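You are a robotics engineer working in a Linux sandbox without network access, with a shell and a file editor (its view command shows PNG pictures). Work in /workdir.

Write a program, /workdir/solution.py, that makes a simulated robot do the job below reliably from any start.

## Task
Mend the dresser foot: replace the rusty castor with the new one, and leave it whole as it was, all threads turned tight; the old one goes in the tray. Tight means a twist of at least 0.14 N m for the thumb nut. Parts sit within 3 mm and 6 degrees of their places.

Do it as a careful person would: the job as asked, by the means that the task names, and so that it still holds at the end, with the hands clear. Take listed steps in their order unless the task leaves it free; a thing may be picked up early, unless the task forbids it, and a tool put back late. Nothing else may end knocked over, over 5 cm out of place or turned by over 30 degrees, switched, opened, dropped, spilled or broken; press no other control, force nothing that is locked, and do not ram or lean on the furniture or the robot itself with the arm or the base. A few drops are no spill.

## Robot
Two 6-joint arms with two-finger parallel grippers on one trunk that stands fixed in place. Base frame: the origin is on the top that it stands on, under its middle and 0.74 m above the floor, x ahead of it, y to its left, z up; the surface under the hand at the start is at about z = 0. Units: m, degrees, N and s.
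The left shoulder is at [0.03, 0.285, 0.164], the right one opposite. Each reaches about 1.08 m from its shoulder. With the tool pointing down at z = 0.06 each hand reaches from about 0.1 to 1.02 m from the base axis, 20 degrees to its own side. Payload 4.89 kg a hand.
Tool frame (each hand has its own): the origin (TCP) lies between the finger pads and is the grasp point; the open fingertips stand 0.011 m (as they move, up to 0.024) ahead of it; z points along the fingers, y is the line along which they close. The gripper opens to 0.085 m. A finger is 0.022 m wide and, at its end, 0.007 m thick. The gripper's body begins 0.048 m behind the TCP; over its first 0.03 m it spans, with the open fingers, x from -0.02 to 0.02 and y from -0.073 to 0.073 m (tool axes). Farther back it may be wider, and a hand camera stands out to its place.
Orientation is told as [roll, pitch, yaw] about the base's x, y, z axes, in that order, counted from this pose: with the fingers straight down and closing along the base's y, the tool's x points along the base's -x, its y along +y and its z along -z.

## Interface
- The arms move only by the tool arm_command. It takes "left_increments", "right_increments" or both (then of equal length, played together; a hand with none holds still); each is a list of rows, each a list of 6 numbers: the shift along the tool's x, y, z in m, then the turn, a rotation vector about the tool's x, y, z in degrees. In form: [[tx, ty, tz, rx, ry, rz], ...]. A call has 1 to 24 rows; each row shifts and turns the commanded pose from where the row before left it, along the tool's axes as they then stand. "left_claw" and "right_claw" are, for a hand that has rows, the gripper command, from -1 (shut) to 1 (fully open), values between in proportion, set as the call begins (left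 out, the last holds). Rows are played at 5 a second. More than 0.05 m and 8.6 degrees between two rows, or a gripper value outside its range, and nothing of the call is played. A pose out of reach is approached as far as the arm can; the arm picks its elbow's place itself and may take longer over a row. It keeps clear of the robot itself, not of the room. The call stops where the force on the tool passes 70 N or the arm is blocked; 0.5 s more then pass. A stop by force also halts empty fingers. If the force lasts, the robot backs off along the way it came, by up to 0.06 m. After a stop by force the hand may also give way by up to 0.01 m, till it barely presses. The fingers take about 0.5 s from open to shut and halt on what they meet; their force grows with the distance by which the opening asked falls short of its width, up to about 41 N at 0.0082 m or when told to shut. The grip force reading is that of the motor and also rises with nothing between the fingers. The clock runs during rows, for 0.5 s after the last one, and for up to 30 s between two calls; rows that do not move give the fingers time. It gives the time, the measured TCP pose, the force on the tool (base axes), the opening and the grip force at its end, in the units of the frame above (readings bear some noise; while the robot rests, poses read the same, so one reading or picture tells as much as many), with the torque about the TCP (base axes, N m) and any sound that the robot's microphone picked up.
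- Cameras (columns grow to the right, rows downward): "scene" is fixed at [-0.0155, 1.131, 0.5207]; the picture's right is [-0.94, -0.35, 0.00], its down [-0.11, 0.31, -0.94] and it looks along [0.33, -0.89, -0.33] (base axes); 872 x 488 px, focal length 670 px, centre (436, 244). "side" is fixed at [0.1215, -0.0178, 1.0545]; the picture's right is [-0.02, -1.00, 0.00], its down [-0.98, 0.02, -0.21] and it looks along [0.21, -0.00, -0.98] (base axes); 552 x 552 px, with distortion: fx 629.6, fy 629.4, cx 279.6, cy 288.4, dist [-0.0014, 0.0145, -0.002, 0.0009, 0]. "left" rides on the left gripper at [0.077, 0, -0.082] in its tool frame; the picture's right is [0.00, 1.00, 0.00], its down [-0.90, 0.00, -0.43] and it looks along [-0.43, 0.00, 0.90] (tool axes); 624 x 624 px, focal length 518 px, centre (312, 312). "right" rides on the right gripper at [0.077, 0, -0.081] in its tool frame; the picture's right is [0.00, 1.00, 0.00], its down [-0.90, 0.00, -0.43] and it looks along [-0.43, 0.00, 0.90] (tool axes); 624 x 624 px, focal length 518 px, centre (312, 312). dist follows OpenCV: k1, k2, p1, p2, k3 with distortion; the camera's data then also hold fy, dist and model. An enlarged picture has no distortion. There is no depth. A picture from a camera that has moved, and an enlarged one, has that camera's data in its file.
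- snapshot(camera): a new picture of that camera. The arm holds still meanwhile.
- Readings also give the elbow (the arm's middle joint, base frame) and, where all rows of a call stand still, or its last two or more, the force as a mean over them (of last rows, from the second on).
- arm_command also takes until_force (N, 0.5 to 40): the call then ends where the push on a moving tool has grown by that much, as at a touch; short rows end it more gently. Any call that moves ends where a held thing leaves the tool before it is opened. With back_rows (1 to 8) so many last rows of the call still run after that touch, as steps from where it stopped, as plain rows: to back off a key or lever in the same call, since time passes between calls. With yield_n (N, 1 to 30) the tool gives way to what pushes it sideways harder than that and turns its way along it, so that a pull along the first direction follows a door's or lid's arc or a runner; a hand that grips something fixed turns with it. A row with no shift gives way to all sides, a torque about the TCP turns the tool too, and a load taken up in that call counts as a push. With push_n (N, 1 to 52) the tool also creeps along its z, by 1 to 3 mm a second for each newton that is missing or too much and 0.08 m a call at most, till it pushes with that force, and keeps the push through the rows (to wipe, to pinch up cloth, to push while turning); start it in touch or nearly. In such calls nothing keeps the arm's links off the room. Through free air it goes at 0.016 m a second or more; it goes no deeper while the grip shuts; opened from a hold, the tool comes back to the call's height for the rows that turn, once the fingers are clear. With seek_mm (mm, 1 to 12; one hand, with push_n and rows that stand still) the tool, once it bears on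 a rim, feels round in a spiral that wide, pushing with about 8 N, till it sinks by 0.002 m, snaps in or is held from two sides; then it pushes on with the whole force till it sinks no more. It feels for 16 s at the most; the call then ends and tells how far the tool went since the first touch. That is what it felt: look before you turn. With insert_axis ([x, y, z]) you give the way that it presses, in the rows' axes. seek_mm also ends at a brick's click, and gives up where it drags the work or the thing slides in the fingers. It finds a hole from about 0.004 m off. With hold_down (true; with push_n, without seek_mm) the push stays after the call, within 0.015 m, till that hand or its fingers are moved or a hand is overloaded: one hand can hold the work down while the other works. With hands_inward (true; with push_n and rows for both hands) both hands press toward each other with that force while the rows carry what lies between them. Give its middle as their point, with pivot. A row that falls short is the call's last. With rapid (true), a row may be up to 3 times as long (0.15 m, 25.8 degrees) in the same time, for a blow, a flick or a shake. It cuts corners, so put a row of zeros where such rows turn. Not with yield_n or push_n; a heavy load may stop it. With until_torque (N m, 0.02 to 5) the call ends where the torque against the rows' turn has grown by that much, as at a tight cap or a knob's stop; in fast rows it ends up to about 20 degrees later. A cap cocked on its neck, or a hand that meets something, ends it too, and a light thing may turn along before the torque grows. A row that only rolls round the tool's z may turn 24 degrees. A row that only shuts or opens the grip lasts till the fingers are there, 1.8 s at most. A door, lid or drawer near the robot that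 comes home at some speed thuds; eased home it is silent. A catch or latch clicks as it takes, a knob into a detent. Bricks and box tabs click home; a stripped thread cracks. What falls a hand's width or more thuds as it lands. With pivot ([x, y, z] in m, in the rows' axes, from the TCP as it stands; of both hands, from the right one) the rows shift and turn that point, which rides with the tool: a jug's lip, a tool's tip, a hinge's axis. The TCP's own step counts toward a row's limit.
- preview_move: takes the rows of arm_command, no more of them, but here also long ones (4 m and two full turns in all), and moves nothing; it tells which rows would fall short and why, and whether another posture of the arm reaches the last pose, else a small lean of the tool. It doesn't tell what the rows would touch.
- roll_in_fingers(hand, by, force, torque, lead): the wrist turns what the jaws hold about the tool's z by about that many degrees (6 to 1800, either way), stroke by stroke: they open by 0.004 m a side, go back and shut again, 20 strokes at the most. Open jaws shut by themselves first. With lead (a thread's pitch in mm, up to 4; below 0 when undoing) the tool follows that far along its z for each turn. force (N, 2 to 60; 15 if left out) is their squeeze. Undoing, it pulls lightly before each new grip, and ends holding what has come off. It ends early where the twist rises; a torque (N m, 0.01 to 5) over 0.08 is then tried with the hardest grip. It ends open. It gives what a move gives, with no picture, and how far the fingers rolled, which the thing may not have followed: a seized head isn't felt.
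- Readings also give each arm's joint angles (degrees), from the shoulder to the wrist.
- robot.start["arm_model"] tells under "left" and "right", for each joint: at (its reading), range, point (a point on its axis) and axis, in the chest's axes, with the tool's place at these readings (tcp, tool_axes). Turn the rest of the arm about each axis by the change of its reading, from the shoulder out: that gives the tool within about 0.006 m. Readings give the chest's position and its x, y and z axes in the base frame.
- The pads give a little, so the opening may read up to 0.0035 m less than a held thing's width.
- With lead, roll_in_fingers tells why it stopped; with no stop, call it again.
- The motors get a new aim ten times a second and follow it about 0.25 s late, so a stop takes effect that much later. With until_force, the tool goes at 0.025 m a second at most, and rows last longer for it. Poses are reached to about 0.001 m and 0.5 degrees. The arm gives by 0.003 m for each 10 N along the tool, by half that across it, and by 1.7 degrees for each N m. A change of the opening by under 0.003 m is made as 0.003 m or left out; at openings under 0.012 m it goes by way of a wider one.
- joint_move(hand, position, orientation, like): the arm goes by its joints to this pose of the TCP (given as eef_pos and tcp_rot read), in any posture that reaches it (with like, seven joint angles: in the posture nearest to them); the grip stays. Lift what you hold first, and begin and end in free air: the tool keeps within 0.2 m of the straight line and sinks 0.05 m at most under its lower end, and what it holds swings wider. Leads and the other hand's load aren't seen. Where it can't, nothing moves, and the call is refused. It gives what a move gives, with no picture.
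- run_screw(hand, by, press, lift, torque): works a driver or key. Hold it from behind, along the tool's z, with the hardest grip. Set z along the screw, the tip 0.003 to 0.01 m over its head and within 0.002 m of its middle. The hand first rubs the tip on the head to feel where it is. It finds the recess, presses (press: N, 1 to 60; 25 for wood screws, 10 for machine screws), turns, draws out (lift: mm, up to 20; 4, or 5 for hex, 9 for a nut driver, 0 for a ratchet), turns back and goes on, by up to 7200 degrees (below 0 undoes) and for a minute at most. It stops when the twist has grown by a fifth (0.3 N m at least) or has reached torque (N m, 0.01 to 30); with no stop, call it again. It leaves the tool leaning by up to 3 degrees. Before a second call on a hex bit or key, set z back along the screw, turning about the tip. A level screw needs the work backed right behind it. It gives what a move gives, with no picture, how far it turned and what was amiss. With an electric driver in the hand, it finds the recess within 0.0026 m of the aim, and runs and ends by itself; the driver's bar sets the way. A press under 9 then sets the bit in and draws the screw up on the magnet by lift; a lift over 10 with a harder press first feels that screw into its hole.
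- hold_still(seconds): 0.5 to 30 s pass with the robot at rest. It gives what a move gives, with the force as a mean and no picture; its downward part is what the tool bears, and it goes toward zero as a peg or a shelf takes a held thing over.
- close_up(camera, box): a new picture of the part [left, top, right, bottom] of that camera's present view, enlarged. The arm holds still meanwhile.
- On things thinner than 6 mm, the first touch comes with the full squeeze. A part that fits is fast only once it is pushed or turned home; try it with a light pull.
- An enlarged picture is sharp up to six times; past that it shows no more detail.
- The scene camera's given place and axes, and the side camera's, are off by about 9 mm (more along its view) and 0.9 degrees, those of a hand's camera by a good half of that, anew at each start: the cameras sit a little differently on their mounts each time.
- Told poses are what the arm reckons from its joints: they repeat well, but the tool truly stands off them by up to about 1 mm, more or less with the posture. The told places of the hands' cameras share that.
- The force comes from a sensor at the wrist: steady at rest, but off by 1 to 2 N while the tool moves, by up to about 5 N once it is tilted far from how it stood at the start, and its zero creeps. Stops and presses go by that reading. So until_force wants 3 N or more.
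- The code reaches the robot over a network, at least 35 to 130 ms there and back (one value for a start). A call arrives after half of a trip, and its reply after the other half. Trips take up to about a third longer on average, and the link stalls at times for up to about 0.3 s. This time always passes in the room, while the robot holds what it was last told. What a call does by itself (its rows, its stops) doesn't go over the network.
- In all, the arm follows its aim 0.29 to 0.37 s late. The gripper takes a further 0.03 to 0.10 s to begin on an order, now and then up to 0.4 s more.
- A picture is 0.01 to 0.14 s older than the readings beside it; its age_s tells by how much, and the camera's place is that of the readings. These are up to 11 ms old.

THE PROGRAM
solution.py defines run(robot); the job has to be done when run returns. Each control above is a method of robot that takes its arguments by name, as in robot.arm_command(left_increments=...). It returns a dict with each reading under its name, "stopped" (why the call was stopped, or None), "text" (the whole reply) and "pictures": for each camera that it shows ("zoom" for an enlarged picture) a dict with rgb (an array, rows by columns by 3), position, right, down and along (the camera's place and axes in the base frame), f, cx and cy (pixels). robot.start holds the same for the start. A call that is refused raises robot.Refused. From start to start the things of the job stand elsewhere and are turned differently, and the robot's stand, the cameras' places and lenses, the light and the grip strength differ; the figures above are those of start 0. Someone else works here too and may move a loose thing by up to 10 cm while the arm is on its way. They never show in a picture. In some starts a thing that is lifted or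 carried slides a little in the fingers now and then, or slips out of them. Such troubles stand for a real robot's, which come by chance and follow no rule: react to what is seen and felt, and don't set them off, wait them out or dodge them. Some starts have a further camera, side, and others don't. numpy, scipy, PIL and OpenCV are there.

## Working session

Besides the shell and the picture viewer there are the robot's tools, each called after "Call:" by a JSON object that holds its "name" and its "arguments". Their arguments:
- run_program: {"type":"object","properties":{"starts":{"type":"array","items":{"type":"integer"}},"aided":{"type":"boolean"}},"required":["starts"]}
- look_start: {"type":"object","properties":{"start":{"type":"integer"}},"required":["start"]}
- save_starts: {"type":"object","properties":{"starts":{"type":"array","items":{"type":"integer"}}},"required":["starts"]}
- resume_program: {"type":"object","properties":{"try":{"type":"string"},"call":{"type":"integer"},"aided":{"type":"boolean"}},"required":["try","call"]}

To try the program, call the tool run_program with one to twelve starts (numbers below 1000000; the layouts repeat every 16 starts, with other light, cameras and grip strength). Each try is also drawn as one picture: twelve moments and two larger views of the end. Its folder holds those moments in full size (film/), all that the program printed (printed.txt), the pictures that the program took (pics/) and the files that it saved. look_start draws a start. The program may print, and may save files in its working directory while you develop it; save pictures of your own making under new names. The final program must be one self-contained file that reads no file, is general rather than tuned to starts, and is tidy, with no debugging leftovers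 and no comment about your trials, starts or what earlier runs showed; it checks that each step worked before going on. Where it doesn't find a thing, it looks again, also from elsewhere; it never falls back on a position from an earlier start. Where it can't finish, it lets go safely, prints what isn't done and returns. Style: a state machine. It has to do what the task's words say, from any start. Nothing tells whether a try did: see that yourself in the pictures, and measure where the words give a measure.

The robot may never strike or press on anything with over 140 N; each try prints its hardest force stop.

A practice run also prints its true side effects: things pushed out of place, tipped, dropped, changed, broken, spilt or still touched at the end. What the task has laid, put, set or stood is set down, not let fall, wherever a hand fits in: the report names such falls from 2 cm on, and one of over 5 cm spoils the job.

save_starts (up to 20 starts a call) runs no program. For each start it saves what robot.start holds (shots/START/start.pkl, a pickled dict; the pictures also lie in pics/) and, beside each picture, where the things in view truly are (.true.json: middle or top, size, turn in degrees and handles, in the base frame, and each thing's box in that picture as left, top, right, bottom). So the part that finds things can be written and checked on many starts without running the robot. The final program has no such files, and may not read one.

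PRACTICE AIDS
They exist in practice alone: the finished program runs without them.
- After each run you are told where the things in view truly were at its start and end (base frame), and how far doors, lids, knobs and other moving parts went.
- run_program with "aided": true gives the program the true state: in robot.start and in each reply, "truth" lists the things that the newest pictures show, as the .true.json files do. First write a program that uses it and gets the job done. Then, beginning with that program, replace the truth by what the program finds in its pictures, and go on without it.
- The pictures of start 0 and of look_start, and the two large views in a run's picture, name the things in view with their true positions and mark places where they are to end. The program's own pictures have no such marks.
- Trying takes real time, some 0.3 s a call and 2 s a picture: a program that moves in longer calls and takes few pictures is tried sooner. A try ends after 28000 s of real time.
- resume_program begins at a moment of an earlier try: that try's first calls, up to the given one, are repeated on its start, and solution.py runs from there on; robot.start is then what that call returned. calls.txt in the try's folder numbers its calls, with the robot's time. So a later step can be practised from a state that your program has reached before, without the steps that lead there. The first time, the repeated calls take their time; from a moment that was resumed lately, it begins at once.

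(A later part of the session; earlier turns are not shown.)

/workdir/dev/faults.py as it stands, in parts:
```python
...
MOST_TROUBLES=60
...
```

Call:
{"name": "run_program", "arguments": {"starts": [3,4,5,7,8,11,13,14,15,17], "aided": true}}

```text
start 3: the program ran to its end; ended at 2337 s after 2222 calls; force stops 0; side effects: none; picture: runs/016_start3/film.png
truly, at the start (base frame, m): dresser foot middle [0.375, -0.1, 0.04], turned -81.0 degrees; new castor middle [0.179, -0.302, 0.014], turned 105.0 degrees; thumb nut middle [0.408, -0.105, 0.06], turned -81.0 degrees; thumb nut middle [0.317, -0.069, 0.06], turned -81.0 degrees; thumb nut middle [0.332, -0.165, 0.06], turned -81.0 degrees; rusty castor middle [0.366, -0.111, 0.054], turned -81.0 degrees; scrap tray top [0.267, 0.15, 0.013], turned -88.0 degrees; dresser foot leaflet middle [0.651, -0.081, 0.133], turned -87.0 degrees; rusty castor wheel middle [0.343, -0.114, 0.09], turned to -0.0 degrees (shut 0.0, open 360.0); rusty castor fork middle [0.352, -0.113, 0.067], turned to 0.0 degrees (shut 0.0, open 360.0); castor work board middle [0.332, -0.093, 0.005], turned -88.0 degrees; tray middle [0.267, 0.15, 0.023], turned -88.0 degrees
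truly, at the end (base frame, m): dresser foot middle [0.373, -0.101, 0.04], turned -81.0 degrees; new castor middle [0.179, -0.303, 0.014], turned 105.0 degrees; thumb nut middle [0.424, -0.152, 0.057], turned -59.0 degrees; thumb nut middle [0.372, -0.052, 0.057], turned -45.0 degrees; thumb nut middle [0.359, -0.172, 0.061], turned -107.0 degrees; rusty castor middle [0.364, -0.111, 0.054], turned -81.0 degrees; scrap tray top [0.267, 0.149, 0.013], turned -88.0 degrees; rusty castor wheel middle [0.34, -0.115, 0.09], turned to -0.0 degrees (shut 0.0, open 360.0); rusty castor fork middle [0.349, -0.113, 0.067], turned to 0.0 degrees (shut 0.0, open 360.0); tray middle [0.267, 0.149, 0.023], turned -88.0 degrees; castor work board middle [0.332, -0.093, 0.005], turned -88.0 degrees; dresser foot leaflet middle [0.651, -0.081, 0.133], turned -87.0 degrees; new castor wheel middle [0.202, -0.296, 0.05], turned to -0.0 degrees (shut 0.0, open 360.0)
truly, parts that move: rusty castor wheel turns from 0 (shut) to 360 (open) degrees: -0 at the start, -0 to -0 on the way, -0 at the end; rusty castor fork turns from 0 (shut) to 360 (open) degrees: 0 at the start, 0 to 0 on the way, 0 at the end; new castor wheel turns from 0 (shut) to 360 (open) degrees: -0 at the start, -0 to -0 on the way, -0 at the end; new castor fork turns from 0 (shut) to 360 (open) degrees: -0 at the start, -0 to -0 on the way, -0 at the end
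: a nut cannot be seen.
Trouble in fetch_stray_nut: a nut cannot be seen.
Trouble in fetch_stray_nut: a nut cannot be seen.
Trouble in fetch_stray_nut: a nut cannot be seen.
Trouble in fetch_stray_nut: a nut cannot be seen.
Trouble in fetch_stray_nut: a nut cannot be seen.
Trouble in fetch_stray_nut: a nut cannot be seen.
Trouble in fetch_stray_nut: a nut cannot be seen.
Trouble in fetch_stray_nut: a nut cannot be seen.
Trouble in fetch_stray_nut: a nut cannot be seen.
Trouble in fetch_stray_nut: a nut cannot be seen.
Trouble in fetch_stray_nut: a nut cannot be seen.
Trouble in fetch_stray_nut: a nut cannot be seen.
Trouble in fetch_stray_nut: a nut cannot be seen.
Trouble in fetch_stray_nut: a nut cannot be seen.
Trouble in fetch_stray_nut: a nut cannot be seen.
Trouble in fetch_stray_nut: a nut cannot be seen.
Trouble in fetch_stray_nut: a nut cannot be seen.
Trouble in fetch_stray_nut: a nut cannot be seen.
Trouble in fetch_stray_nut: a nut cannot be seen.
Trouble in fetch_stray_nut: a nut cannot be seen.
Trouble in fetch_stray_nut: a nut cannot be seen.
Trouble in fetch_stray_nut: a nut cannot be seen.
Trouble in fetch_stray_nut: a nut cannot be seen.
Trouble in fetch_stray_nut: a nut cannot be seen.
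Trouble in fetch_stray_nut: a nut cannot be seen.
Trouble in fetch_stray_nut: a nut cannot be seen.
Trouble in fetch_stray_nut: a nut cannot be seen.
Trouble in fetch_stray_nut: a nut cannot be seen.
Trouble in fetch_stray_nut: a nut cannot be seen.
Trouble in fetch_stray_nut: a nut cannot be seen.
Trouble in fetch_stray_nut: a nut cannot be seen.
Trouble in fetch_stray_nut: a nut cannot be seen.
Trouble in fetch_stray_nut: a nut cannot be seen.
Trouble in fetch_stray_nut: a nut cannot be seen.
Trouble in fetch_stray_nut: a nut cannot be seen.
Trouble in fetch_stray_nut: a nut cannot be seen.
Trouble in fetch_stray_nut: a nut cannot be seen.
Trouble in fetch_stray_nut: a nut cannot be seen.
Trouble in fetch_stray_nut: a nut cannot be seen.
Trouble in fetch_stray_nut: a nut cannot be seen.
Trouble in fetch_stray_nut: a nut cannot be seen.
Trouble in fetch_stray_nut: a nut cannot be seen.
Trouble in fetch_stray_nut: a nut cannot be seen.
Trouble in fetch_stray_nut: a nut cannot be seen.
Trouble in fetch_stray_nut: a nut cannot be seen.
Trouble in fetch_stray_nut: a nut cannot be seen.
Trouble in fetch_stray_nut: a nut cannot be seen.
Not done: a nut is laid; a nut is laid; a nut is stray; the new castor is not on the foot; the old castor is not in the tray.

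start 4: the program ran to its end; ended at 1198 s after 747 calls; force stops 0; side effects: none; picture: runs/016_start4/film.png
truly, at the start (base frame, m): dresser foot middle [0.405, 0.126, 0.04], turned -80.0 degrees; new castor middle [0.231, -0.137, 0.014], turned -82.0 degrees; thumb nut middle [0.438, 0.122, 0.06], turned -80.0 degrees; thumb nut middle [0.347, 0.155, 0.06], turned -80.0 degrees; thumb nut middle [0.364, 0.06, 0.06], turned -80.0 degrees; rusty castor middle [0.396, 0.115, 0.054], turned -80.0 degrees; scrap tray top [0.269, 0.361, 0.013], turned -85.0 degrees; dresser foot leaflet middle [0.67, 0.083, 0.133], turned -90.0 degrees; rusty castor wheel middle [0.373, 0.111, 0.09], turned to -0.0 degrees (shut 0.0, open 360.0); rusty castor fork middle [0.382, 0.112, 0.067], turned to 0.0 degrees (shut 0.0, open 360.0); castor work board middle [0.345, 0.122, 0.005], turned -85.0 degrees; tray middle [0.269, 0.361, 0.023], turned -85.0 degrees; new castor wheel middle [0.207, -0.141, 0.05], turned to 0.0 degrees (shut 0.0, open 360.0)
truly, at the end (base frame, m): dresser foot middle [0.436, 0.14, 0.04], turned -75.0 degrees; new castor middle [0.429, 0.129, 0.054], turned -75.0 degrees; thumb nut middle [0.469, 0.139, 0.06], turned -53.0 degrees; thumb nut middle [0.376, 0.164, 0.06], turned 11.0 degrees; thumb nut middle [0.401, 0.071, 0.06], turned -100.0 degrees; rusty castor middle [0.282, 0.362, 0.018], turned -84.0 degrees; scrap tray top [0.269, 0.361, 0.013], turned -85.0 degrees; rusty castor wheel middle [0.258, 0.36, 0.054], turned to -38.9 degrees (shut 0.0, open 360.0); rusty castor fork middle [0.267, 0.36, 0.031], turned to -5.2 degrees (shut 0.0, open 360.0); tray middle [0.269, 0.361, 0.023], turned -85.0 degrees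; new castor wheel middle [0.407, 0.121, 0.09], turned to -17.3 degrees (shut 0.0, open 360.0); new castor fork middle [0.415, 0.125, 0.067], turned to 14.2 degrees (shut 0.0, open 360.0); castor work board middle [0.345, 0.121, 0.005], turned -85.0 degrees
truly, parts that move: rusty castor wheel turns from 0 (shut) to 360 (open) degrees: -0 at the start, -38.9 to -0 on the way, -38.9 at the end; rusty castor fork turns from 0 (shut) to 360 (open) degrees: 0 at the start, -5.2 to 9.7 on the way, -5.2 at the end; new castor wheel turns from 0 (shut) to 360 (open) degrees: 0 at the start, -17.7 to 0.1 on the way, -17.3 at the end; new castor fork turns from 0 (shut) to 360 (open) degrees: -0 at the start, -0.4 to 14.6 on the way, 14.2 at the end
Trouble in put_in_tray: there is nothing between the fingers.
Trouble in put_in_tray: there is nothing between the fingers.
Trouble in bring_to_foot: there is nothing between the fingers.
Trouble in bring_to_foot: the plate of the held castor is not seen.
Trouble in take_nut: a nut is not where it was.
Done: the new castor is on, its nuts are tight and the old one is in the tray.

start 5: the program ran to its end; ended at 4266 s after 2462 calls; force stops 0; side effects: none; picture: runs/016_start5/film.png
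truly, at the start (base frame, m): dresser foot middle [0.35, 0.027, 0.04], turned -86.0 degrees; new castor middle [0.209, -0.25, 0.014], turned 170.0 degrees; thumb nut middle [0.383, 0.02, 0.06], turned -86.0 degrees; thumb nut middle [0.295, 0.063, 0.06], turned -86.0 degrees; thumb nut middle [0.302, -0.034, 0.06], turned -86.0 degrees; rusty castor middle [0.341, 0.018, 0.054], turned -86.0 degrees; scrap tray top [0.28, 0.264, 0.013], turned -90.0 degrees; dresser foot leaflet middle [0.662, 0.003, 0.133], turned -91.0 degrees; rusty castor wheel middle [0.317, 0.016, 0.09], turned to -0.0 degrees (shut 0.0, open 360.0); rusty castor fork middle [0.326, 0.016, 0.067], turned to 0.0 degrees (shut 0.0, open 360.0); tray middle [0.28, 0.264, 0.023], turned -90.0 degrees; castor work board middle [0.334, 0.018, 0.005], turned -90.0 degrees; new castor wheel middle [0.213, -0.226, 0.05], turned to -0.0 degrees (shut 0.0, open 360.0); new castor fork middle [0.212, -0.235, 0.027], turned to 0.0 degrees (shut 0.0, open 360.0)
truly, at the end (base frame, m): dresser foot middle [0.324, 0.039, 0.04], turned -89.0 degrees; new castor middle [0.313, -0.001, 0.067], turned 119.0 degrees; thumb nut middle [0.369, -0.02, 0.057], turned -123.0 degrees; thumb nut middle [0.33, 0.088, 0.057], turned -54.0 degrees; thumb nut middle [0.349, 0.015, 0.057], turned -136.0 degrees; rusty castor middle [0.288, 0.28, 0.018], turned -86.0 degrees; scrap tray top [0.267, 0.278, 0.013], turned -93.0 degrees; new castor wheel middle [0.316, 0.012, 0.104], turned to -141.2 degrees (shut 0.0, open 360.0); new castor fork middle [0.324, 0.007, 0.081], turned to 110.5 degrees (shut 0.0, open 360.0); castor work board middle [0.308, 0.031, 0.005], turned -93.0 degrees; rusty castor wheel middle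 [0.264, 0.279, 0.054], turned to -15.1 degrees (shut 0.0, open 360.0); rusty castor fork middle [0.273, 0.279, 0.031], turned to -3.0 degrees (shut 0.0, open 360.0); tray middle [0.267, 0.278, 0.023], turned -93.0 degrees; dresser foot leaflet middle [0.678, 0.025, 0.133], turned -89.0 degrees
truly, parts that move: rusty castor wheel turns from 0 (shut) to 360 (open) degrees: -0 at the start, -15.2 to 0.1 on the way, -15.1 at the end; rusty castor fork turns from 0 (shut) to 360 (open) degrees: 0 at the start, -6.1 to 0 on the way, -3 at the end; new castor wheel turns from 0 (shut) to 360 (open) degrees: -0 at the start, -141.6 to 0.1 on the way, -141.2 at the end; new castor fork turns from 0 (shut) to 360 (open) degrees: 0 at the start, -31.3 to 111.2 on the way, 110.5 at the end
 not come all the way down.
Trouble in seat_castor: the load does not come all the way down.
Trouble in seat_castor: the load does not come all the way down.
Trouble in seat_castor: the load does not come all the way down.
Trouble in seat_castor: the load does not come all the way down.
Trouble in seat_castor: the load does not come all the way down.
Trouble in seat_castor: the load does not come all the way down.
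Trouble in seat_castor: the load does not come all the way down.
Trouble in seat_castor: the load does not come all the way down.
Trouble in seat_castor: the load does not come all the way down.
Trouble in seat_castor: the load does not come all the way down.
Trouble in seat_castor: the load does not come all the way down.
Trouble in seat_castor: the load does not come all the way down.
Trouble in seat_castor: the load does not come all the way down.
Trouble in seat_castor: the load does not come all the way down.
Trouble in seat_castor: the load does not come all the way down.
Trouble in seat_castor: the load does not come all the way down.
Trouble in seat_castor: the load does not come all the way down.
Trouble in seat_castor: the load does not come all the way down.
Trouble in seat_castor: the load does not come all the way down.
Trouble in seat_castor: the load does not come all the way down.
Trouble in seat_castor: the load does not come all the way down.
Trouble in seat_castor: the load does not come all the way down.
Trouble in seat_castor: the load does not come all the way down.
Trouble in seat_castor: the load does not come all the way down.
Trouble in seat_castor: the load does not come all the way down.
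Trouble in seat_castor: the load does not come all the way down.
Trouble in seat_castor: the load does not come all the way down.
Trouble in seat_castor: the load does not come all the way down.
Trouble in seat_castor: the load does not come all the way down.
Trouble in seat_castor: the load does not come all the way down.
Trouble in seat_castor: the load does not come all the way down.
Trouble in bring_to_foot: a place is out of reach.
Trouble in set_castor_down: a place is out of reach.
Trouble in seat_castor: the load does not come all the way down.
Trouble in seat_castor: the load does not come all the way down.
Trouble in seat_castor: the load does not come all the way down.
Trouble in bring_to_foot: the plate of the held castor is not seen.
Not done: a nut is laid; a nut is laid; a nut is laid; the new castor is not on the foot.

start 7: the program ran to its end; ended at 1170 s after 638 calls; force stops 0; side effects: none; picture: runs/016_start7/film.png
truly, at the start (base frame, m): dresser foot middle [0.339, 0.004, 0.04], turned -83.0 degrees; new castor middle [0.19, -0.235, 0.014], turned 106.0 degrees; thumb nut middle [0.372, -0.001, 0.06], turned -83.0 degrees; thumb nut middle [0.283, 0.037, 0.06], turned -83.0 degrees; thumb nut middle [0.294, -0.059, 0.06], turned -83.0 degrees; rusty castor middle [0.33, -0.006, 0.054], turned -83.0 degrees; scrap tray top [0.275, 0.243, 0.013], turned -90.0 degrees; dresser foot leaflet middle [0.619, -0.033, 0.133], turned -90.0 degrees; rusty castor wheel middle [0.306, -0.009, 0.09], turned to -0.0 degrees (shut 0.0, open 360.0); rusty castor fork middle [0.315, -0.008, 0.067], turned to 0.0 degrees (shut 0.0, open 360.0); tray middle [0.275, 0.243, 0.023], turned -90.0 degrees; castor work board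 middle [0.332, -0.002, 0.005], turned -90.0 degrees; new castor wheel middle [0.213, -0.229, 0.05], turned to -0.0 degrees (shut 0.0, open 360.0); new castor fork middle [0.204, -0.231, 0.027], turned to -0.0 degrees (shut 0.0, open 360.0)
truly, at the end (base frame, m): dresser foot middle [0.338, 0.004, 0.04], turned -84.0 degrees; new castor middle [0.329, -0.006, 0.054], turned -85.0 degrees; thumb nut middle [0.371, -0.001, 0.06], turned -51.0 degrees; thumb nut middle [0.283, 0.039, 0.06], turned 4.0 degrees; thumb nut middle [0.292, -0.058, 0.06], turned -83.0 degrees; rusty castor middle [0.289, 0.243, 0.018], turned -89.0 degrees; scrap tray top [0.276, 0.242, 0.013], turned -90.0 degrees; rusty castor wheel middle [0.265, 0.242, 0.054], turned to -1.4 degrees (shut 0.0, open 360.0); rusty castor fork middle [0.274, 0.243, 0.031], turned to 3.3 degrees (shut 0.0, open 360.0); tray middle [0.276, 0.242, 0.023], turned -90.0 degrees; new castor wheel middle [0.306, -0.007, 0.09], turned to -6.7 degrees (shut 0.0, open 360.0); new castor fork middle [0.315, -0.007, 0.067], turned to -6.4 degrees (shut 0.0, open 360.0); castor work board middle [0.332, -0.002, 0.005], turned -90.0 degrees
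truly, parts that move: rusty castor wheel turns from 0 (shut) to 360 (open) degrees: -0 at the start, -7.5 to -0 on the way, -1.4 at the end; rusty castor fork turns from 0 (shut) to 360 (open) degrees: 0 at the start, -2.4 to 3.8 on the way, 3.3 at the end; new castor wheel turns from 0 (shut) to 360 (open) degrees: -0 at the start, -6.8 to 0.1 on the way, -6.7 at the end; new castor fork turns from 0 (shut) to 360 (open) degrees: -0 at the start, -8.1 to -0 on the way, -6.4 at the end
Trouble in put_in_tray: the plate of the held castor is not seen.
Trouble in bring_to_foot: there is nothing between the fingers.
Trouble in bring_to_foot: there is nothing between the fingers.
Done: the new castor is on, its nuts are tight and the old one is in the tray.

start 8: the program ran to its end; ended at 22325 s after 7382 calls; force stops 0; side effects: none; picture: runs/016_start8/film.png
truly, at the start (base frame, m): dresser foot middle [0.396, -0.021, 0.04], turned -96.0 degrees; new castor middle [0.219, -0.249, 0.014], turned 61.0 degrees; thumb nut middle [0.427, -0.034, 0.06], turned -96.0 degrees; thumb nut middle [0.349, 0.024, 0.06], turned -96.0 degrees; thumb nut middle [0.338, -0.072, 0.06], turned -96.0 degrees; rusty castor middle [0.385, -0.029, 0.054], turned -96.0 degrees; scrap tray top [0.293, 0.229, 0.013], turned -90.0 degrees; dresser foot leaflet middle [0.638, 0.043, 0.133], turned -89.0 degrees; rusty castor wheel middle [0.361, -0.026, 0.09], turned to -0.0 degrees (shut 0.0, open 360.0); rusty castor fork middle [0.37, -0.027, 0.067], turned to 0.0 degrees (shut 0.0, open 360.0); new castor wheel middle [0.24, -0.261, 0.05], turned to -0.0 degrees (shut 0.0, open 360.0); tray middle [0.293, 0.229, 0.023], turned -90.0 degrees; castor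 work board middle [0.346, -0.017, 0.005], turned -90.0 degrees; new castor fork middle [0.232, -0.256, 0.027], turned to 0.0 degrees (shut 0.0, open 360.0)
truly, at the end (base frame, m): dresser foot middle [0.395, -0.022, 0.04], turned -97.0 degrees; new castor middle [0.245, -0.066, 0.063], turned -98.0 degrees; thumb nut middle [0.431, -0.083, 0.057], turned -75.0 degrees; thumb nut middle [0.407, 0.025, 0.057], turned -62.0 degrees; thumb nut middle [0.384, -0.092, 0.057], turned -141.0 degrees; rusty castor middle [0.302, 0.219, 0.018], turned -146.0 degrees; scrap tray top [0.293, 0.229, 0.013], turned -90.0 degrees; castor work board middle [0.346, -0.017, 0.005], turned -90.0 degrees; rusty castor wheel middle [0.288, 0.238, 0.054], turned to -21.4 degrees (shut 0.0, open 360.0); new castor fork middle [0.236, -0.065, 0.045], turned to -4.1 degrees (shut 0.0, open 360.0); rusty castor fork middle [0.293, 0.231, 0.031], turned to 2.2 degrees (shut 0.0, open 360.0); tray middle [0.293, 0.229, 0.023], turned -90.0 degrees; new castor wheel middle [0.216, -0.061, 0.031], turned to 34.5 degrees (shut 0.0, open 360.0); dresser foot leaflet middle [0.638, 0.043, 0.133], turned -89.0 degrees
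truly, parts that move: rusty castor wheel turns from 0 (shut) to 360 (open) degrees: -0 at the start, -21.4 to 0.1 on the way, -21.4 at the end; rusty castor fork turns from 0 (shut) to 360 (open) degrees: 0 at the start, -1.9 to 2.2 on the way, 2.2 at the end; new castor wheel turns from 0 (shut) to 360 (open) degrees: -0 at the start, -0 to 34.5 on the way, 34.5 at the end; new castor fork turns from 0 (shut) to 360 (open) degrees: 0 at the start, -4.1 to 0.6 on the way, -4.1 at the end
a castor cannot be seen.
Trouble in take_new_castor: a castor cannot be seen.
Trouble in take_new_castor: a castor cannot be seen.
Trouble in take_new_castor: a castor cannot be seen.
Trouble in take_new_castor: a castor cannot be seen.
Trouble in take_new_castor: a castor cannot be seen.
Trouble in take_new_castor: a castor cannot be seen.
Trouble in take_new_castor: a castor cannot be seen.
Trouble in take_new_castor: a castor cannot be seen.
Trouble in take_new_castor: a castor cannot be seen.
Trouble in take_new_castor: a castor cannot be seen.
Trouble in take_new_castor: a castor cannot be seen.
Trouble in take_new_castor: a castor cannot be seen.
Trouble in take_new_castor: a castor cannot be seen.
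Trouble in take_new_castor: a castor cannot be seen.
Trouble in take_new_castor: a castor cannot be seen.
Trouble in take_new_castor: a castor cannot be seen.
Trouble in take_new_castor: a castor cannot be seen.
Trouble in take_new_castor: a castor cannot be seen.
Trouble in take_new_castor: a castor cannot be seen.
Trouble in take_new_castor: a castor cannot be seen.
Trouble in take_new_castor: a castor cannot be seen.
Trouble in take_new_castor: a castor cannot be seen.
Trouble in take_new_castor: a castor cannot be seen.
Trouble in take_new_castor: a castor cannot be seen.
Trouble in take_new_castor: a castor cannot be seen.
Trouble in take_new_castor: a castor cannot be seen.
Trouble in take_new_castor: a castor cannot be seen.
Trouble in take_new_castor: a castor cannot be seen.
Trouble in take_new_castor: a castor cannot be seen.
Trouble in take_new_castor: a castor cannot be seen.
Trouble in take_new_castor: a castor cannot be seen.
Trouble in take_new_castor: a castor cannot be seen.
Trouble in take_new_castor: a castor cannot be seen.
Trouble in take_new_castor: a castor cannot be seen.
Trouble in take_new_castor: a castor cannot be seen.
Trouble in take_new_castor: a castor cannot be seen.
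Trouble in take_new_castor: a castor cannot be seen.
Trouble in take_new_castor: a castor cannot be seen.
Trouble in take_new_castor: a castor cannot be seen.
Trouble in take_new_castor: a castor cannot be seen.
Trouble in take_new_castor: a castor cannot be seen.
Trouble in take_new_castor: a castor cannot be seen.
Trouble in take_new_castor: a castor cannot be seen.
Trouble in take_new_castor: a castor cannot be seen.
Trouble in take_new_castor: a castor cannot be seen.
Not done: a nut is laid; a nut is laid; a nut is laid; the new castor is not on the foot.

start 11: the program ran to its end; ended at 2934 s after 1982 calls; force stops 0; side effects: none; picture: runs/016_start11/film.png
truly, at the start (base frame, m): dresser foot middle [0.314, 0.075, 0.04], turned -101.0 degrees; new castor middle [0.199, -0.195, 0.014], turned 119.0 degrees; thumb nut middle [0.344, 0.061, 0.06], turned -101.0 degrees; thumb nut middle [0.271, 0.124, 0.06], turned -101.0 degrees; thumb nut middle [0.253, 0.029, 0.06], turned -101.0 degrees; rusty castor middle [0.303, 0.068, 0.054], turned -101.0 degrees; scrap tray top [0.254, 0.332, 0.013], turned -91.0 degrees; dresser foot leaflet middle [0.637, 0.189, 0.133], turned -89.0 degrees; tray middle [0.254, 0.332, 0.023], turned -91.0 degrees
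truly, at the end (base frame, m): dresser foot middle [0.318, 0.076, 0.04], turned -100.0 degrees; new castor middle [0.306, 0.068, 0.054], turned -100.0 degrees; thumb nut middle [0.348, 0.061, 0.06], turned 17.0 degrees; thumb nut middle [0.273, 0.123, 0.06], turned -14.0 degrees; thumb nut middle [0.256, 0.027, 0.06], turned 179.0 degrees; rusty castor middle [0.268, 0.331, 0.018], turned -107.0 degrees; scrap tray top [0.254, 0.332, 0.013], turned -91.0 degrees; new castor wheel middle [0.282, 0.069, 0.09], turned to -12.7 degrees (shut 0.0, open 360.0); new castor fork middle [0.291, 0.071, 0.067], turned to 19.4 degrees (shut 0.0, open 360.0); castor work board middle [0.305, 0.086, 0.005], turned -91.0 degrees; rusty castor wheel middle [0.245, 0.337, 0.054], turned to -20.6 degrees (shut 0.0, open 360.0); rusty castor fork middle [0.254, 0.335, 0.031], turned to 4.0 degrees (shut 0.0, open 360.0); tray middle [0.254, 0.332, 0.023], turned -91.0 degrees; dresser foot leaflet middle [0.637, 0.189, 0.133], turned -89.0 degrees
truly, parts that move: rusty castor wheel turns from 0 (shut) to 360 (open) degrees: -0 at the start, -22 to -0 on the way, -20.6 at the end; rusty castor fork turns from 0 (shut) to 360 (open) degrees: 0 at the start, -0.5 to 4.7 on the way, 4 at the end; new castor wheel turns from 0 (shut) to 360 (open) degrees: -0 at the start, -24.4 to -0 on the way, -12.7 at the end; new castor fork turns from 0 (shut) to 360 (open) degrees: 0 at the start, -5.6 to 24 on the way, 19.4 at the end
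rneath.
Trouble in take_nut: the nut has slid in the fingers.
Trouble in take_nut: there is nothing underneath.
Trouble in take_nut: the nut has slid in the fingers.
Trouble in take_nut: there is nothing underneath.
Trouble in take_nut: the nut has slid in the fingers.
Trouble in start_nut: the thread does not take the nut.
Trouble in take_nut: the nut has slid in the fingers.
Trouble in take_nut: the nut has slid in the fingers.
Trouble in take_nut: there is nothing underneath.
Trouble in take_nut: there is nothing underneath.
Trouble in take_nut: the nut has slid in the fingers.
Trouble in take_nut: there is nothing underneath.
Trouble in take_nut: the nut has slid in the fingers.
Trouble in start_nut: the thread does not take the nut.
Trouble in lay_nut: a nut is not where it was.
Trouble in take_nut: there is nothing underneath.
Trouble in take_nut: the nut has slid in the fingers.
Trouble in take_nut: there is nothing underneath.
Trouble in take_nut: there is nothing underneath.
Trouble in take_nut: the nut has slid in the fingers.
Trouble in start_nut: the thread does not take the nut.
Trouble in take_nut: the nut has slid in the fingers.
Trouble in start_nut: the thread does not take the nut.
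Trouble in take_nut: there is nothing underneath.
Trouble in start_nut: the thread does not take the nut.
Trouble in take_nut: the nut has slid in the fingers.
Trouble in start_nut: the thread does not take the nut.
Trouble in take_nut: there is nothing underneath.
Trouble in take_nut: there is nothing underneath.
Trouble in take_nut: there is nothing underneath.
Trouble in take_nut: there is nothing underneath.
Trouble in take_nut: there is nothing underneath.
Trouble in start_nut: the thread does not take the nut.
Trouble in take_nut: there is nothing underneath.
Trouble in take_nut: there is nothing underneath.
Trouble in take_nut: the nut has slid in the fingers.
Trouble in take_nut: the nut has slid in the fingers.
Trouble in take_nut: there is nothing underneath.
Trouble in take_nut: there is nothing underneath.
Trouble in take_nut: a nut is not where it was.
Trouble in start_nut: the thread does not take the nut.
Trouble in take_nut: the nut has slid in the fingers.
Trouble in take_nut: the nut has slid in the fingers.
Trouble in take_nut: the nut has slid in the fingers.
Trouble in start_nut: the thread does not take the nut.
Trouble in take_nut: the nut has slid in the fingers.
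Trouble in take_nut: there is nothing underneath.
Not done: a nut is laid.

start 13: the program ran to its end; ended at 4381 s after 2570 calls; force stops 0; side effects: none; picture: runs/016_start13/film.png
truly, at the start (base frame, m): dresser foot middle [0.395, 0.033, 0.04], turned -96.0 degrees; new castor middle [0.208, -0.185, 0.014], turned 70.0 degrees; thumb nut middle [0.426, 0.021, 0.06], turned -96.0 degrees; thumb nut middle [0.347, 0.078, 0.06], turned -96.0 degrees; thumb nut middle [0.337, -0.019, 0.06], turned -96.0 degrees; rusty castor middle [0.384, 0.026, 0.054], turned -96.0 degrees; scrap tray top [0.309, 0.285, 0.013], turned -91.0 degrees; dresser foot leaflet middle [0.655, 0.044, 0.133], turned -90.0 degrees; rusty castor wheel middle [0.36, 0.028, 0.09], turned to -0.0 degrees (shut 0.0, open 360.0); rusty castor fork middle [0.369, 0.027, 0.067], turned to 0.0 degrees (shut 0.0, open 360.0); new castor wheel middle [0.23, -0.193, 0.05], turned to -0.0 degrees (shut 0.0, open 360.0); castor work board middle [0.359, 0.039, 0.005], turned -91.0 degrees; new castor fork middle [0.222, -0.19, 0.027], turned to -0.0 degrees (shut 0.0, open 360.0); tray middle [0.309, 0.285, 0.023], turned -91.0 degrees
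truly, at the end (base frame, m): dresser foot middle [0.386, 0.113, 0.04], turned -111.0 degrees; new castor middle [0.348, 0.106, 0.064], turned 128.0 degrees; thumb nut middle [0.404, 0.042, 0.057], turned -151.0 degrees; thumb nut middle [0.408, 0.156, 0.057], turned -75.0 degrees; thumb nut middle [0.365, 0.071, 0.057], turned -153.0 degrees; rusty castor middle [0.319, 0.286, 0.018], turned -128.0 degrees; scrap tray top [0.314, 0.331, 0.013], turned -85.0 degrees; new castor wheel middle [0.352, 0.128, 0.098], turned to -41.1 degrees (shut 0.0, open 360.0); new castor fork middle [0.358, 0.117, 0.076], turned to 445.9 degrees (shut 0.0, open 360.0); castor work board middle [0.359, 0.038, 0.005], turned -91.0 degrees; rusty castor wheel middle [0.298, 0.295, 0.054], turned to -0.4 degrees (shut 0.0, open 360.0); rusty castor fork middle [0.307, 0.295, 0.031], turned to 40.1 degrees (shut 0.0, open 360.0); tray middle [0.314, 0.331, 0.023], turned -85.0 degrees; dresser foot leaflet middle [0.68, 0.049, 0.133], turned -83.0 degrees
truly, parts that move: rusty castor wheel turns from 0 (shut) to 360 (open) degrees: -0 at the start, -5.5 to -0 on the way, -0.4 at the end; rusty castor fork turns from 0 (shut) to 360 (open) degrees: 0 at the start, -13 to 40.1 on the way, 40.1 at the end; new castor wheel turns from 0 (shut) to 360 (open) degrees: -0 at the start, -48.6 to 30.2 on the way, -41.1 at the end; new castor fork turns from 0 (shut) to 360 (open) degrees: -0 at the start, -15.2 to 448.7 on the way, 445.9 at the end
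own.
Trouble in seat_castor: the load does not come all the way down.
Trouble in seat_castor: the load does not come all the way down.
Trouble in seat_castor: the load does not come all the way down.
Trouble in seat_castor: the load does not come all the way down.
Trouble in seat_castor: the load does not come all the way down.
Trouble in seat_castor: the load does not come all the way down.
Trouble in seat_castor: the load does not come all the way down.
Trouble in seat_castor: the load does not come all the way down.
Trouble in seat_castor: the load does not come all the way down.
Trouble in seat_castor: the load does not come all the way down.
Trouble in seat_castor: the load does not come all the way down.
Trouble in seat_castor: the load does not come all the way down.
Trouble in seat_castor: the load does not come all the way down.
Trouble in seat_castor: the load does not come all the way down.
Trouble in seat_castor: the load does not come all the way down.
Trouble in seat_castor: the load does not come all the way down.
Trouble in seat_castor: the load does not come all the way down.
Trouble in seat_castor: the load does not come all the way down.
Trouble in seat_castor: the load does not come all the way down.
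Trouble in seat_castor: the load does not come all the way down.
Trouble in seat_castor: the load does not come all the way down.
Trouble in seat_castor: the load does not come all the way down.
Trouble in seat_castor: the load does not come all the way down.
Trouble in seat_castor: the load does not come all the way down.
Trouble in seat_castor: the load does not come all the way down.
Trouble in seat_castor: the load does not come all the way down.
Trouble in seat_castor: the load does not come all the way down.
Trouble in seat_castor: the load does not come all the way down.
Trouble in seat_castor: the load does not come all the way down.
Trouble in seat_castor: the load does not come all the way down.
Trouble in seat_castor: the load does not come all the way down.
Trouble in seat_castor: the load does not come all the way down.
Trouble in seat_castor: the load does not come all the way down.
Trouble in seat_castor: the load does not come all the way down.
Trouble in seat_castor: the load does not come all the way down.
Trouble in seat_castor: the load does not come all the way down.
Trouble in seat_castor: the load does not come all the way down.
Not done: a nut is laid; a nut is laid; a nut is laid; the new castor is not on the foot.

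start 14: the program ran to its end; ended at 1100 s after 667 calls; force stops 0; side effects: none; picture: runs/016_start14/film.png
truly, at the start (base frame, m): dresser foot middle [0.348, -0.023, 0.04], turned -87.0 degrees; new castor middle [0.283, -0.208, 0.014], turned -92.0 degrees; thumb nut middle [0.381, -0.031, 0.06], turned -87.0 degrees; thumb nut middle [0.294, 0.014, 0.06], turned -87.0 degrees; thumb nut middle [0.299, -0.083, 0.06], turned -87.0 degrees; rusty castor middle [0.339, -0.033, 0.054], turned -87.0 degrees; scrap tray top [0.295, 0.232, 0.013], turned -89.0 degrees; rusty castor wheel middle [0.315, -0.034, 0.09], turned to -0.0 degrees (shut 0.0, open 360.0); dresser foot leaflet middle [0.652, -0.034, 0.133], turned -91.0 degrees; new castor wheel middle [0.259, -0.207, 0.05], turned to -0.0 degrees (shut 0.0, open 360.0); new castor fork middle [0.268, -0.207, 0.027], turned to 0.0 degrees (shut 0.0, open 360.0); rusty castor fork middle [0.324, -0.033, 0.067], turned to 0.0 degrees (shut 0.0, open 360.0); castor work board middle [0.355, -0.011, 0.005], turned -89.0 degrees; tray middle [0.295, 0.232, 0.023], turned -89.0 degrees
truly, at the end (base frame, m): dresser foot middle [0.314, 0.189, 0.04], turned -101.0 degrees; new castor middle [0.302, 0.182, 0.054], turned -100.0 degrees; thumb nut middle [0.344, 0.174, 0.06], turned -64.0 degrees; thumb nut middle [0.27, 0.237, 0.06], turned -13.0 degrees; thumb nut middle [0.252, 0.142, 0.06], turned -116.0 degrees; rusty castor middle [0.312, 0.397, 0.018], turned -73.0 degrees; scrap tray top [0.304, 0.388, 0.013], turned -100.0 degrees; rusty castor wheel middle [0.289, 0.393, 0.054], turned to -32.2 degrees (shut 0.0, open 360.0); rusty castor fork middle [0.298, 0.393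, 0.031], turned to -18.4 degrees (shut 0.0, open 360.0); tray middle [0.304, 0.388, 0.023], turned -100.0 degrees; new castor wheel middle [0.281, 0.191, 0.09], turned to 58.1 degrees (shut 0.0, open 360.0); new castor fork middle [0.288, 0.185, 0.067], turned to -31.3 degrees (shut 0.0, open 360.0)
truly, parts that move: rusty castor wheel turns from 0 (shut) to 360 (open) degrees: -0 at the start, -41.4 to 1.7 on the way, -32.2 at the end; new castor wheel turns from 0 (shut) to 360 (open) degrees: -0 at the start, -0 to 60.6 on the way, 58.1 at the end; new castor fork turns from 0 (shut) to 360 (open) degrees: 0 at the start, -33.5 to 0 on the way, -31.3 at the end; rusty castor fork turns from 0 (shut) to 360 (open) degrees: 0 at the start, -19.4 to 0 on the way, -18.4 at the end
Trouble in put_in_tray: there is nothing between the fingers.
Trouble in put_in_tray: the plate of the held castor is not seen.
Trouble in let_go: there is nothing between the fingers.
Trouble in bring_to_foot: there is nothing between the fingers.
Trouble in bring_to_foot: there is nothing between the fingers.
Done: the new castor is on, its nuts are tight and the old one is in the tray.

start 15: the program did not end by itself; ended at 23932 s after 7778 calls; force stops 0; side effects: none; picture: runs/016_start15/film.png
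truly, at the start (base frame, m): dresser foot middle [0.426, 0.095, 0.04], turned -92.0 degrees; new castor middle [0.287, -0.086, 0.014], turned -9.0 degrees; thumb nut middle [0.457, 0.085, 0.06], turned -92.0 degrees; thumb nut middle [0.375, 0.136, 0.06], turned -92.0 degrees; thumb nut middle [0.372, 0.04, 0.06], turned -92.0 degrees; rusty castor middle [0.415, 0.087, 0.054], turned -92.0 degrees; scrap tray top [0.314, 0.344, 0.013], turned -92.0 degrees; rusty castor wheel middle [0.391, 0.087, 0.09], turned to -0.0 degrees (shut 0.0, open 360.0); dresser foot leaflet middle [0.668, 0.128, 0.133], turned -91.0 degrees; rusty castor fork middle [0.401, 0.087, 0.067], turned to 0.0 degrees (shut 0.0, open 360.0); tray middle [0.314, 0.344, 0.023], turned -92.0 degrees; new castor wheel middle [0.283, -0.109, 0.05], turned to 0.0 degrees (shut 0.0, open 360.0); new castor fork middle [0.285, -0.1, 0.027], turned to 0.0 degrees (shut 0.0, open 360.0); castor work board middle [0.361, 0.097, 0.005], turned -92.0 degrees
truly, at the end (base frame, m): dresser foot middle [0.424, 0.095, 0.04], turned -92.0 degrees; new castor middle [0.285, -0.021, 0.063], turned -71.0 degrees; thumb nut middle [0.466, 0.034, 0.057], turned -125.0 degrees; thumb nut middle [0.432, 0.144, 0.057], turned -56.0 degrees; thumb nut middle [0.418, 0.023, 0.057], turned -142.0 degrees; rusty castor middle [0.328, 0.343, 0.018], turned -91.0 degrees; scrap tray top [0.314, 0.344, 0.013], turned -92.0 degrees; new castor fork middle [0.276, -0.024, 0.045], turned to 3.2 degrees (shut 0.0, open 360.0); new castor wheel middle [0.257, -0.031, 0.031], turned to 27.5 degrees (shut 0.0, open 360.0); castor work board middle [0.361, 0.097, 0.005], turned -92.0 degrees; dresser foot leaflet middle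 [0.668, 0.128, 0.133], turned -91.0 degrees
truly, parts that move: rusty castor wheel turns from 0 (shut) to 360 (open) degrees: -0 at the start, -1.6 to 6.4 on the way, 6.4 at the end; rusty castor fork turns from 0 (shut) to 360 (open) degrees: 0 at the start, -3.5 to 5.6 on the way, 5.6 at the end; new castor wheel turns from 0 (shut) to 360 (open) degrees: 0 at the start, -13.1 to 27.5 on the way, 27.5 at the end; new castor fork turns from 0 (shut) to 360 (open) degrees: 0 at the start, 0 to 3.6 on the way, 3.2 at the end
be seen.
Trouble in take_new_castor: a castor cannot be seen.
Trouble in take_new_castor: a castor cannot be seen.
Trouble in take_new_castor: a castor cannot be seen.
Trouble in take_new_castor: a castor cannot be seen.
Trouble in take_new_castor: a castor cannot be seen.
Trouble in take_new_castor: a castor cannot be seen.
Trouble in take_new_castor: a castor cannot be seen.
Trouble in take_new_castor: a castor cannot be seen.
Trouble in take_new_castor: a castor cannot be seen.
Trouble in take_new_castor: a castor cannot be seen.
Trouble in take_new_castor: a castor cannot be seen.
Trouble in take_new_castor: a castor cannot be seen.
Trouble in take_new_castor: a castor cannot be seen.
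Trouble in take_new_castor: a castor cannot be seen.
Trouble in take_new_castor: a castor cannot be seen.
Trouble in take_new_castor: a castor cannot be seen.
Trouble in take_new_castor: a castor cannot be seen.
Trouble in take_new_castor: a castor cannot be seen.
Trouble in take_new_castor: a castor cannot be seen.
Trouble in take_new_castor: a castor cannot be seen.
Trouble in take_new_castor: a castor cannot be seen.
Trouble in take_new_castor: a castor cannot be seen.
Trouble in take_new_castor: a castor cannot be seen.
Trouble in take_new_castor: a castor cannot be seen.
Trouble in take_new_castor: a castor cannot be seen.
Trouble in take_new_castor: a castor cannot be seen.
Trouble in take_new_castor: a castor cannot be seen.
Trouble in take_new_castor: a castor cannot be seen.
Trouble in take_new_castor: a castor cannot be seen.
Trouble in take_new_castor: a castor cannot be seen.
Trouble in take_new_castor: a castor cannot be seen.
Trouble in take_new_castor: a castor cannot be seen.
Trouble in take_new_castor: a castor cannot be seen.
Trouble in take_new_castor: a castor cannot be seen.
Trouble in take_new_castor: a castor cannot be seen.
Trouble in take_new_castor: a castor cannot be seen.
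Trouble in take_new_castor: a castor cannot be seen.
Trouble in take_new_castor: a castor cannot be seen.
Trouble in take_new_castor: a castor cannot be seen.
Trouble in take_new_castor: a castor cannot be seen.
Trouble in take_new_castor: a castor cannot be seen.
Trouble in take_new_castor: a castor cannot be seen.
Trouble in take_new_castor: a castor cannot be seen.
Trouble in take_new_castor: a castor cannot be seen.
Trouble in take_new_castor: a castor cannot be seen.
Trouble in take_new_castor: a castor cannot be seen.
Trouble in take_new_castor: a castor cannot be seen.

start 17: the program ran to its end; ended at 4220 s after 2500 calls; force stops 0; side effects: none; picture: runs/016_start17/film.png
truly, at the start (base frame, m): dresser foot middle [0.355, -0.047, 0.04], turned -83.0 degrees; new castor middle [0.266, -0.349, 0.014], turned 94.0 degrees; thumb nut middle [0.388, -0.052, 0.06], turned -83.0 degrees; thumb nut middle [0.299, -0.014, 0.06], turned -83.0 degrees; thumb nut middle [0.311, -0.11, 0.06], turned -83.0 degrees; rusty castor middle [0.347, -0.057, 0.054], turned -83.0 degrees; scrap tray top [0.259, 0.209, 0.013], turned -86.0 degrees; dresser foot leaflet middle [0.656, -0.059, 0.133], turned -87.0 degrees; rusty castor wheel middle [0.323, -0.06, 0.09], turned to -0.0 degrees (shut 0.0, open 360.0); rusty castor fork middle [0.332, -0.059, 0.067], turned to 0.0 degrees (shut 0.0, open 360.0); castor work board middle [0.332, -0.031, 0.005], turned -86.0 degrees; new castor wheel middle [0.29, -0.347, 0.05], turned to -0.0 degrees (shut 0.0, open 360.0); tray middle [0.259, 0.209, 0.023], turned -86.0 degrees
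truly, at the end (base frame, m): dresser foot middle [0.368, -0.013, 0.04], turned -80.0 degrees; new castor middle [0.358, -0.025, 0.068], turned -79.0 degrees; thumb nut middle [0.43, -0.023, 0.057], turned 125.0 degrees; thumb nut middle [0.366, 0.034, 0.057], turned -43.0 degrees; thumb nut middle [0.361, -0.008, 0.057], turned -84.0 degrees; rusty castor middle [0.273, 0.218, 0.018], turned -93.0 degrees; scrap tray top [0.259, 0.213, 0.013], turned -87.0 degrees; new castor wheel middle [0.331, -0.039, 0.099], turned to -0.8 degrees (shut 0.0, open 360.0); new castor fork middle [0.341, -0.029, 0.078], turned to 36.4 degrees (shut 0.0, open 360.0); castor work board middle [0.332, -0.031, 0.005], turned -86.0 degrees; rusty castor wheel middle [0.249, 0.221, 0.054], turned to -2.5 degrees (shut 0.0, open 360.0); rusty castor fork middle [0.258, 0.219, 0.031], turned to -6.0 degrees (shut 0.0, open 360.0); tray middle [0.259, 0.213, 0.023], turned -87.0 degrees; dresser foot leaflet middle [0.656, -0.059, 0.133], turned -87.0 degrees
truly, parts that move: rusty castor wheel turns from 0 (shut) to 360 (open) degrees: -0 at the start, -2.5 to 1.4 on the way, -2.5 at the end; rusty castor fork turns from 0 (shut) to 360 (open) degrees: 0 at the start, -8.4 to 0.1 on the way, -6 at the end; new castor wheel turns from 0 (shut) to 360 (open) degrees: -0 at the start, -12.2 to 16.1 on the way, -0.8 at the end; new castor fork turns from 0 (shut) to 360 (open) degrees: -0 at the start, -25.8 to 36.6 on the way, 36.4 at the end
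Trouble in seat_castor: the load does not come all the way down.
Trouble in seat_castor: the load does not come all the way down.
Trouble in seat_castor: the load does not come all the way down.
Trouble in take_new_castor: a place is out of reach.
Trouble in take_new_castor: a place is out of reach.
Trouble in take_new_castor: a place is out of reach.
Trouble in take_new_castor: a place is out of reach.
Trouble in take_new_castor: a place is out of reach.
Trouble in seat_castor: the load does not come all the way down.
Trouble in seat_castor: the load does not come all the way down.
Trouble in seat_castor: the load does not come all the way down.
Trouble in seat_castor: the load does not come all the way down.
Trouble in seat_castor: the load does not come all the way down.
Trouble in seat_castor: the load does not come all the way down.
Trouble in seat_castor: the load does not come all the way down.
Trouble in seat_castor: the load does not come all the way down.
Trouble in seat_castor: the load does not come all the way down.
Trouble in seat_castor: the load does not come all the way down.
Trouble in seat_castor: the load does not come all the way down.
Trouble in seat_castor: the load does not come all the way down.
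Trouble in seat_castor: the load does not come all the way down.
Trouble in seat_castor: the load does not come all the way down.
Trouble in seat_castor: the load does not come all the way down.
Trouble in seat_castor: the load does not come all the way down.
Trouble in seat_castor: the load does not come all the way down.
Trouble in seat_castor: the load does not come all the way down.
Trouble in seat_castor: the load does not come all the way down.
Trouble in seat_castor: the load does not come all the way down.
Trouble in seat_castor: the load does not come all the way down.
Trouble in seat_castor: the load does not come all the way down.
Trouble in seat_castor: the load does not come all the way down.
Trouble in seat_castor: the load does not come all the way down.
Trouble in seat_castor: the load does not come all the way down.
Trouble in seat_castor: the load does not come all the way down.
Trouble in seat_castor: the load does not come all the way down.
Trouble in seat_castor: the load does not come all the way down.
Trouble in seat_castor: the load does not come all the way down.
Trouble in seat_castor: the load does not come all the way down.
Not done: a nut is laid; a nut is laid; a nut is laid; the new castor is not on the foot.
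```

```bash
cd /workdir
for s in 3 4 5 7 8 11 13 14 15 17; do echo "S$s: $(python3 dev/dg.py runs/016_start$s/log.txt -s | head -9 | sed 's/TROUBLE //' | cut -c1-44 | tr '\n' '|')"; done
```

```text
S3: @240 lay_nut there is nothing between the fi|@275 fetch_stray_nut a nut cannot be seen|@308 fetch_stray_nut a nut cannot be seen|@341 fetch_stray_nut a nut cannot be seen|@374 fetch_stray_nut a nut cannot be seen|@407 fetch_stray_nut a nut cannot be seen|@440 fetch_stray_nut a nut cannot be seen|@473 fetch_stray_nut a nut cannot be seen|@506 fetch_stray_nut a nut cannot be seen|
S4: @263 put_in_tray there is nothing between th|@302 put_in_tray there is nothing between th|@378 bring_to_foot there is nothing between |@407 bring_to_foot the plate of the held cas|@535 take_nut a nut is not where it was|
S5: @257 put_in_tray the plate of the held casto|@300 bring_to_foot the plate of the held cas|@301 set_castor_down there is nothing betwee|@332 seat_castor the load does not come all |@364 bring_to_foot there is nothing between |@396 seat_castor the load does not come all |@430 seat_castor the load does not come all |@466 seat_castor the load does not come all |@500 seat_castor the load does not come all |
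S7: @258 put_in_tray the plate of the held casto|@300 bring_to_foot there is nothing between |@327 bring_to_foot there is nothing between |
S8: @266 put_in_tray there is nothing between th|@295 put_in_tray there is nothing between th|@361 bring_to_foot there is nothing between |@485 take_new_castor a castor cannot be seen|@606 take_new_castor a castor cannot be seen|@727 take_new_castor a castor cannot be seen|@848 take_new_castor a castor cannot be seen|@969 take_new_castor a castor cannot be seen|@1090 take_new_castor a castor cannot be see|
S11: @269 put_in_tray there is nothing between th|@308 put_in_tray there is nothing between th|@386 bring_to_foot the plate of the held cas|@387 set_castor_down there is nothing betwee|@415 bring_to_foot the plate of the held cas|@540 take_nut a nut is not where it was|@656 take_nut a nut is not where it was|@677 lay_nut a nut is not where it was|@712 take_nut the nut has slid in the finger|
S13: @256 put_in_tray there is nothing between th|@299 bring_to_foot there is nothing between |@325 bring_to_foot there is nothing between |@359 seat_castor the load does not come all |@402 seat_castor the load does not come all |@438 seat_castor the load does not come all |@475 seat_castor the load does not come all |@508 seat_castor the load does not come all |@550 seat_castor the load does not come all |
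S14: @257 put_in_tray there is nothing between th|@297 put_in_tray the plate of the held casto|@299 let_go there is nothing between the fin|@338 bring_to_foot there is nothing between |@363 bring_to_foot there is nothing between |
S15: @253 put_in_tray the plate of the held casto|@293 bring_to_foot there is nothing between |@318 bring_to_foot there is nothing between |@451 take_new_castor a castor cannot be seen|@582 take_new_castor a castor cannot be seen|@713 take_new_castor a castor cannot be seen|@844 take_new_castor a castor cannot be seen|@975 take_new_castor a castor cannot be seen|@1106 take_new_castor a castor cannot be see|
S17: @256 put_in_tray there is nothing between th|@288 put_in_tray there is nothing between th|@355 bring_to_foot there is nothing between |@383 bring_to_foot the plate of the held cas|@422 seat_castor the load does not come all |@461 seat_castor the load does not come all |@477 take_new_castor a place is out of reach|@507 seat_castor the load does not come all |@557 seat_castor the holes do not come over |
```

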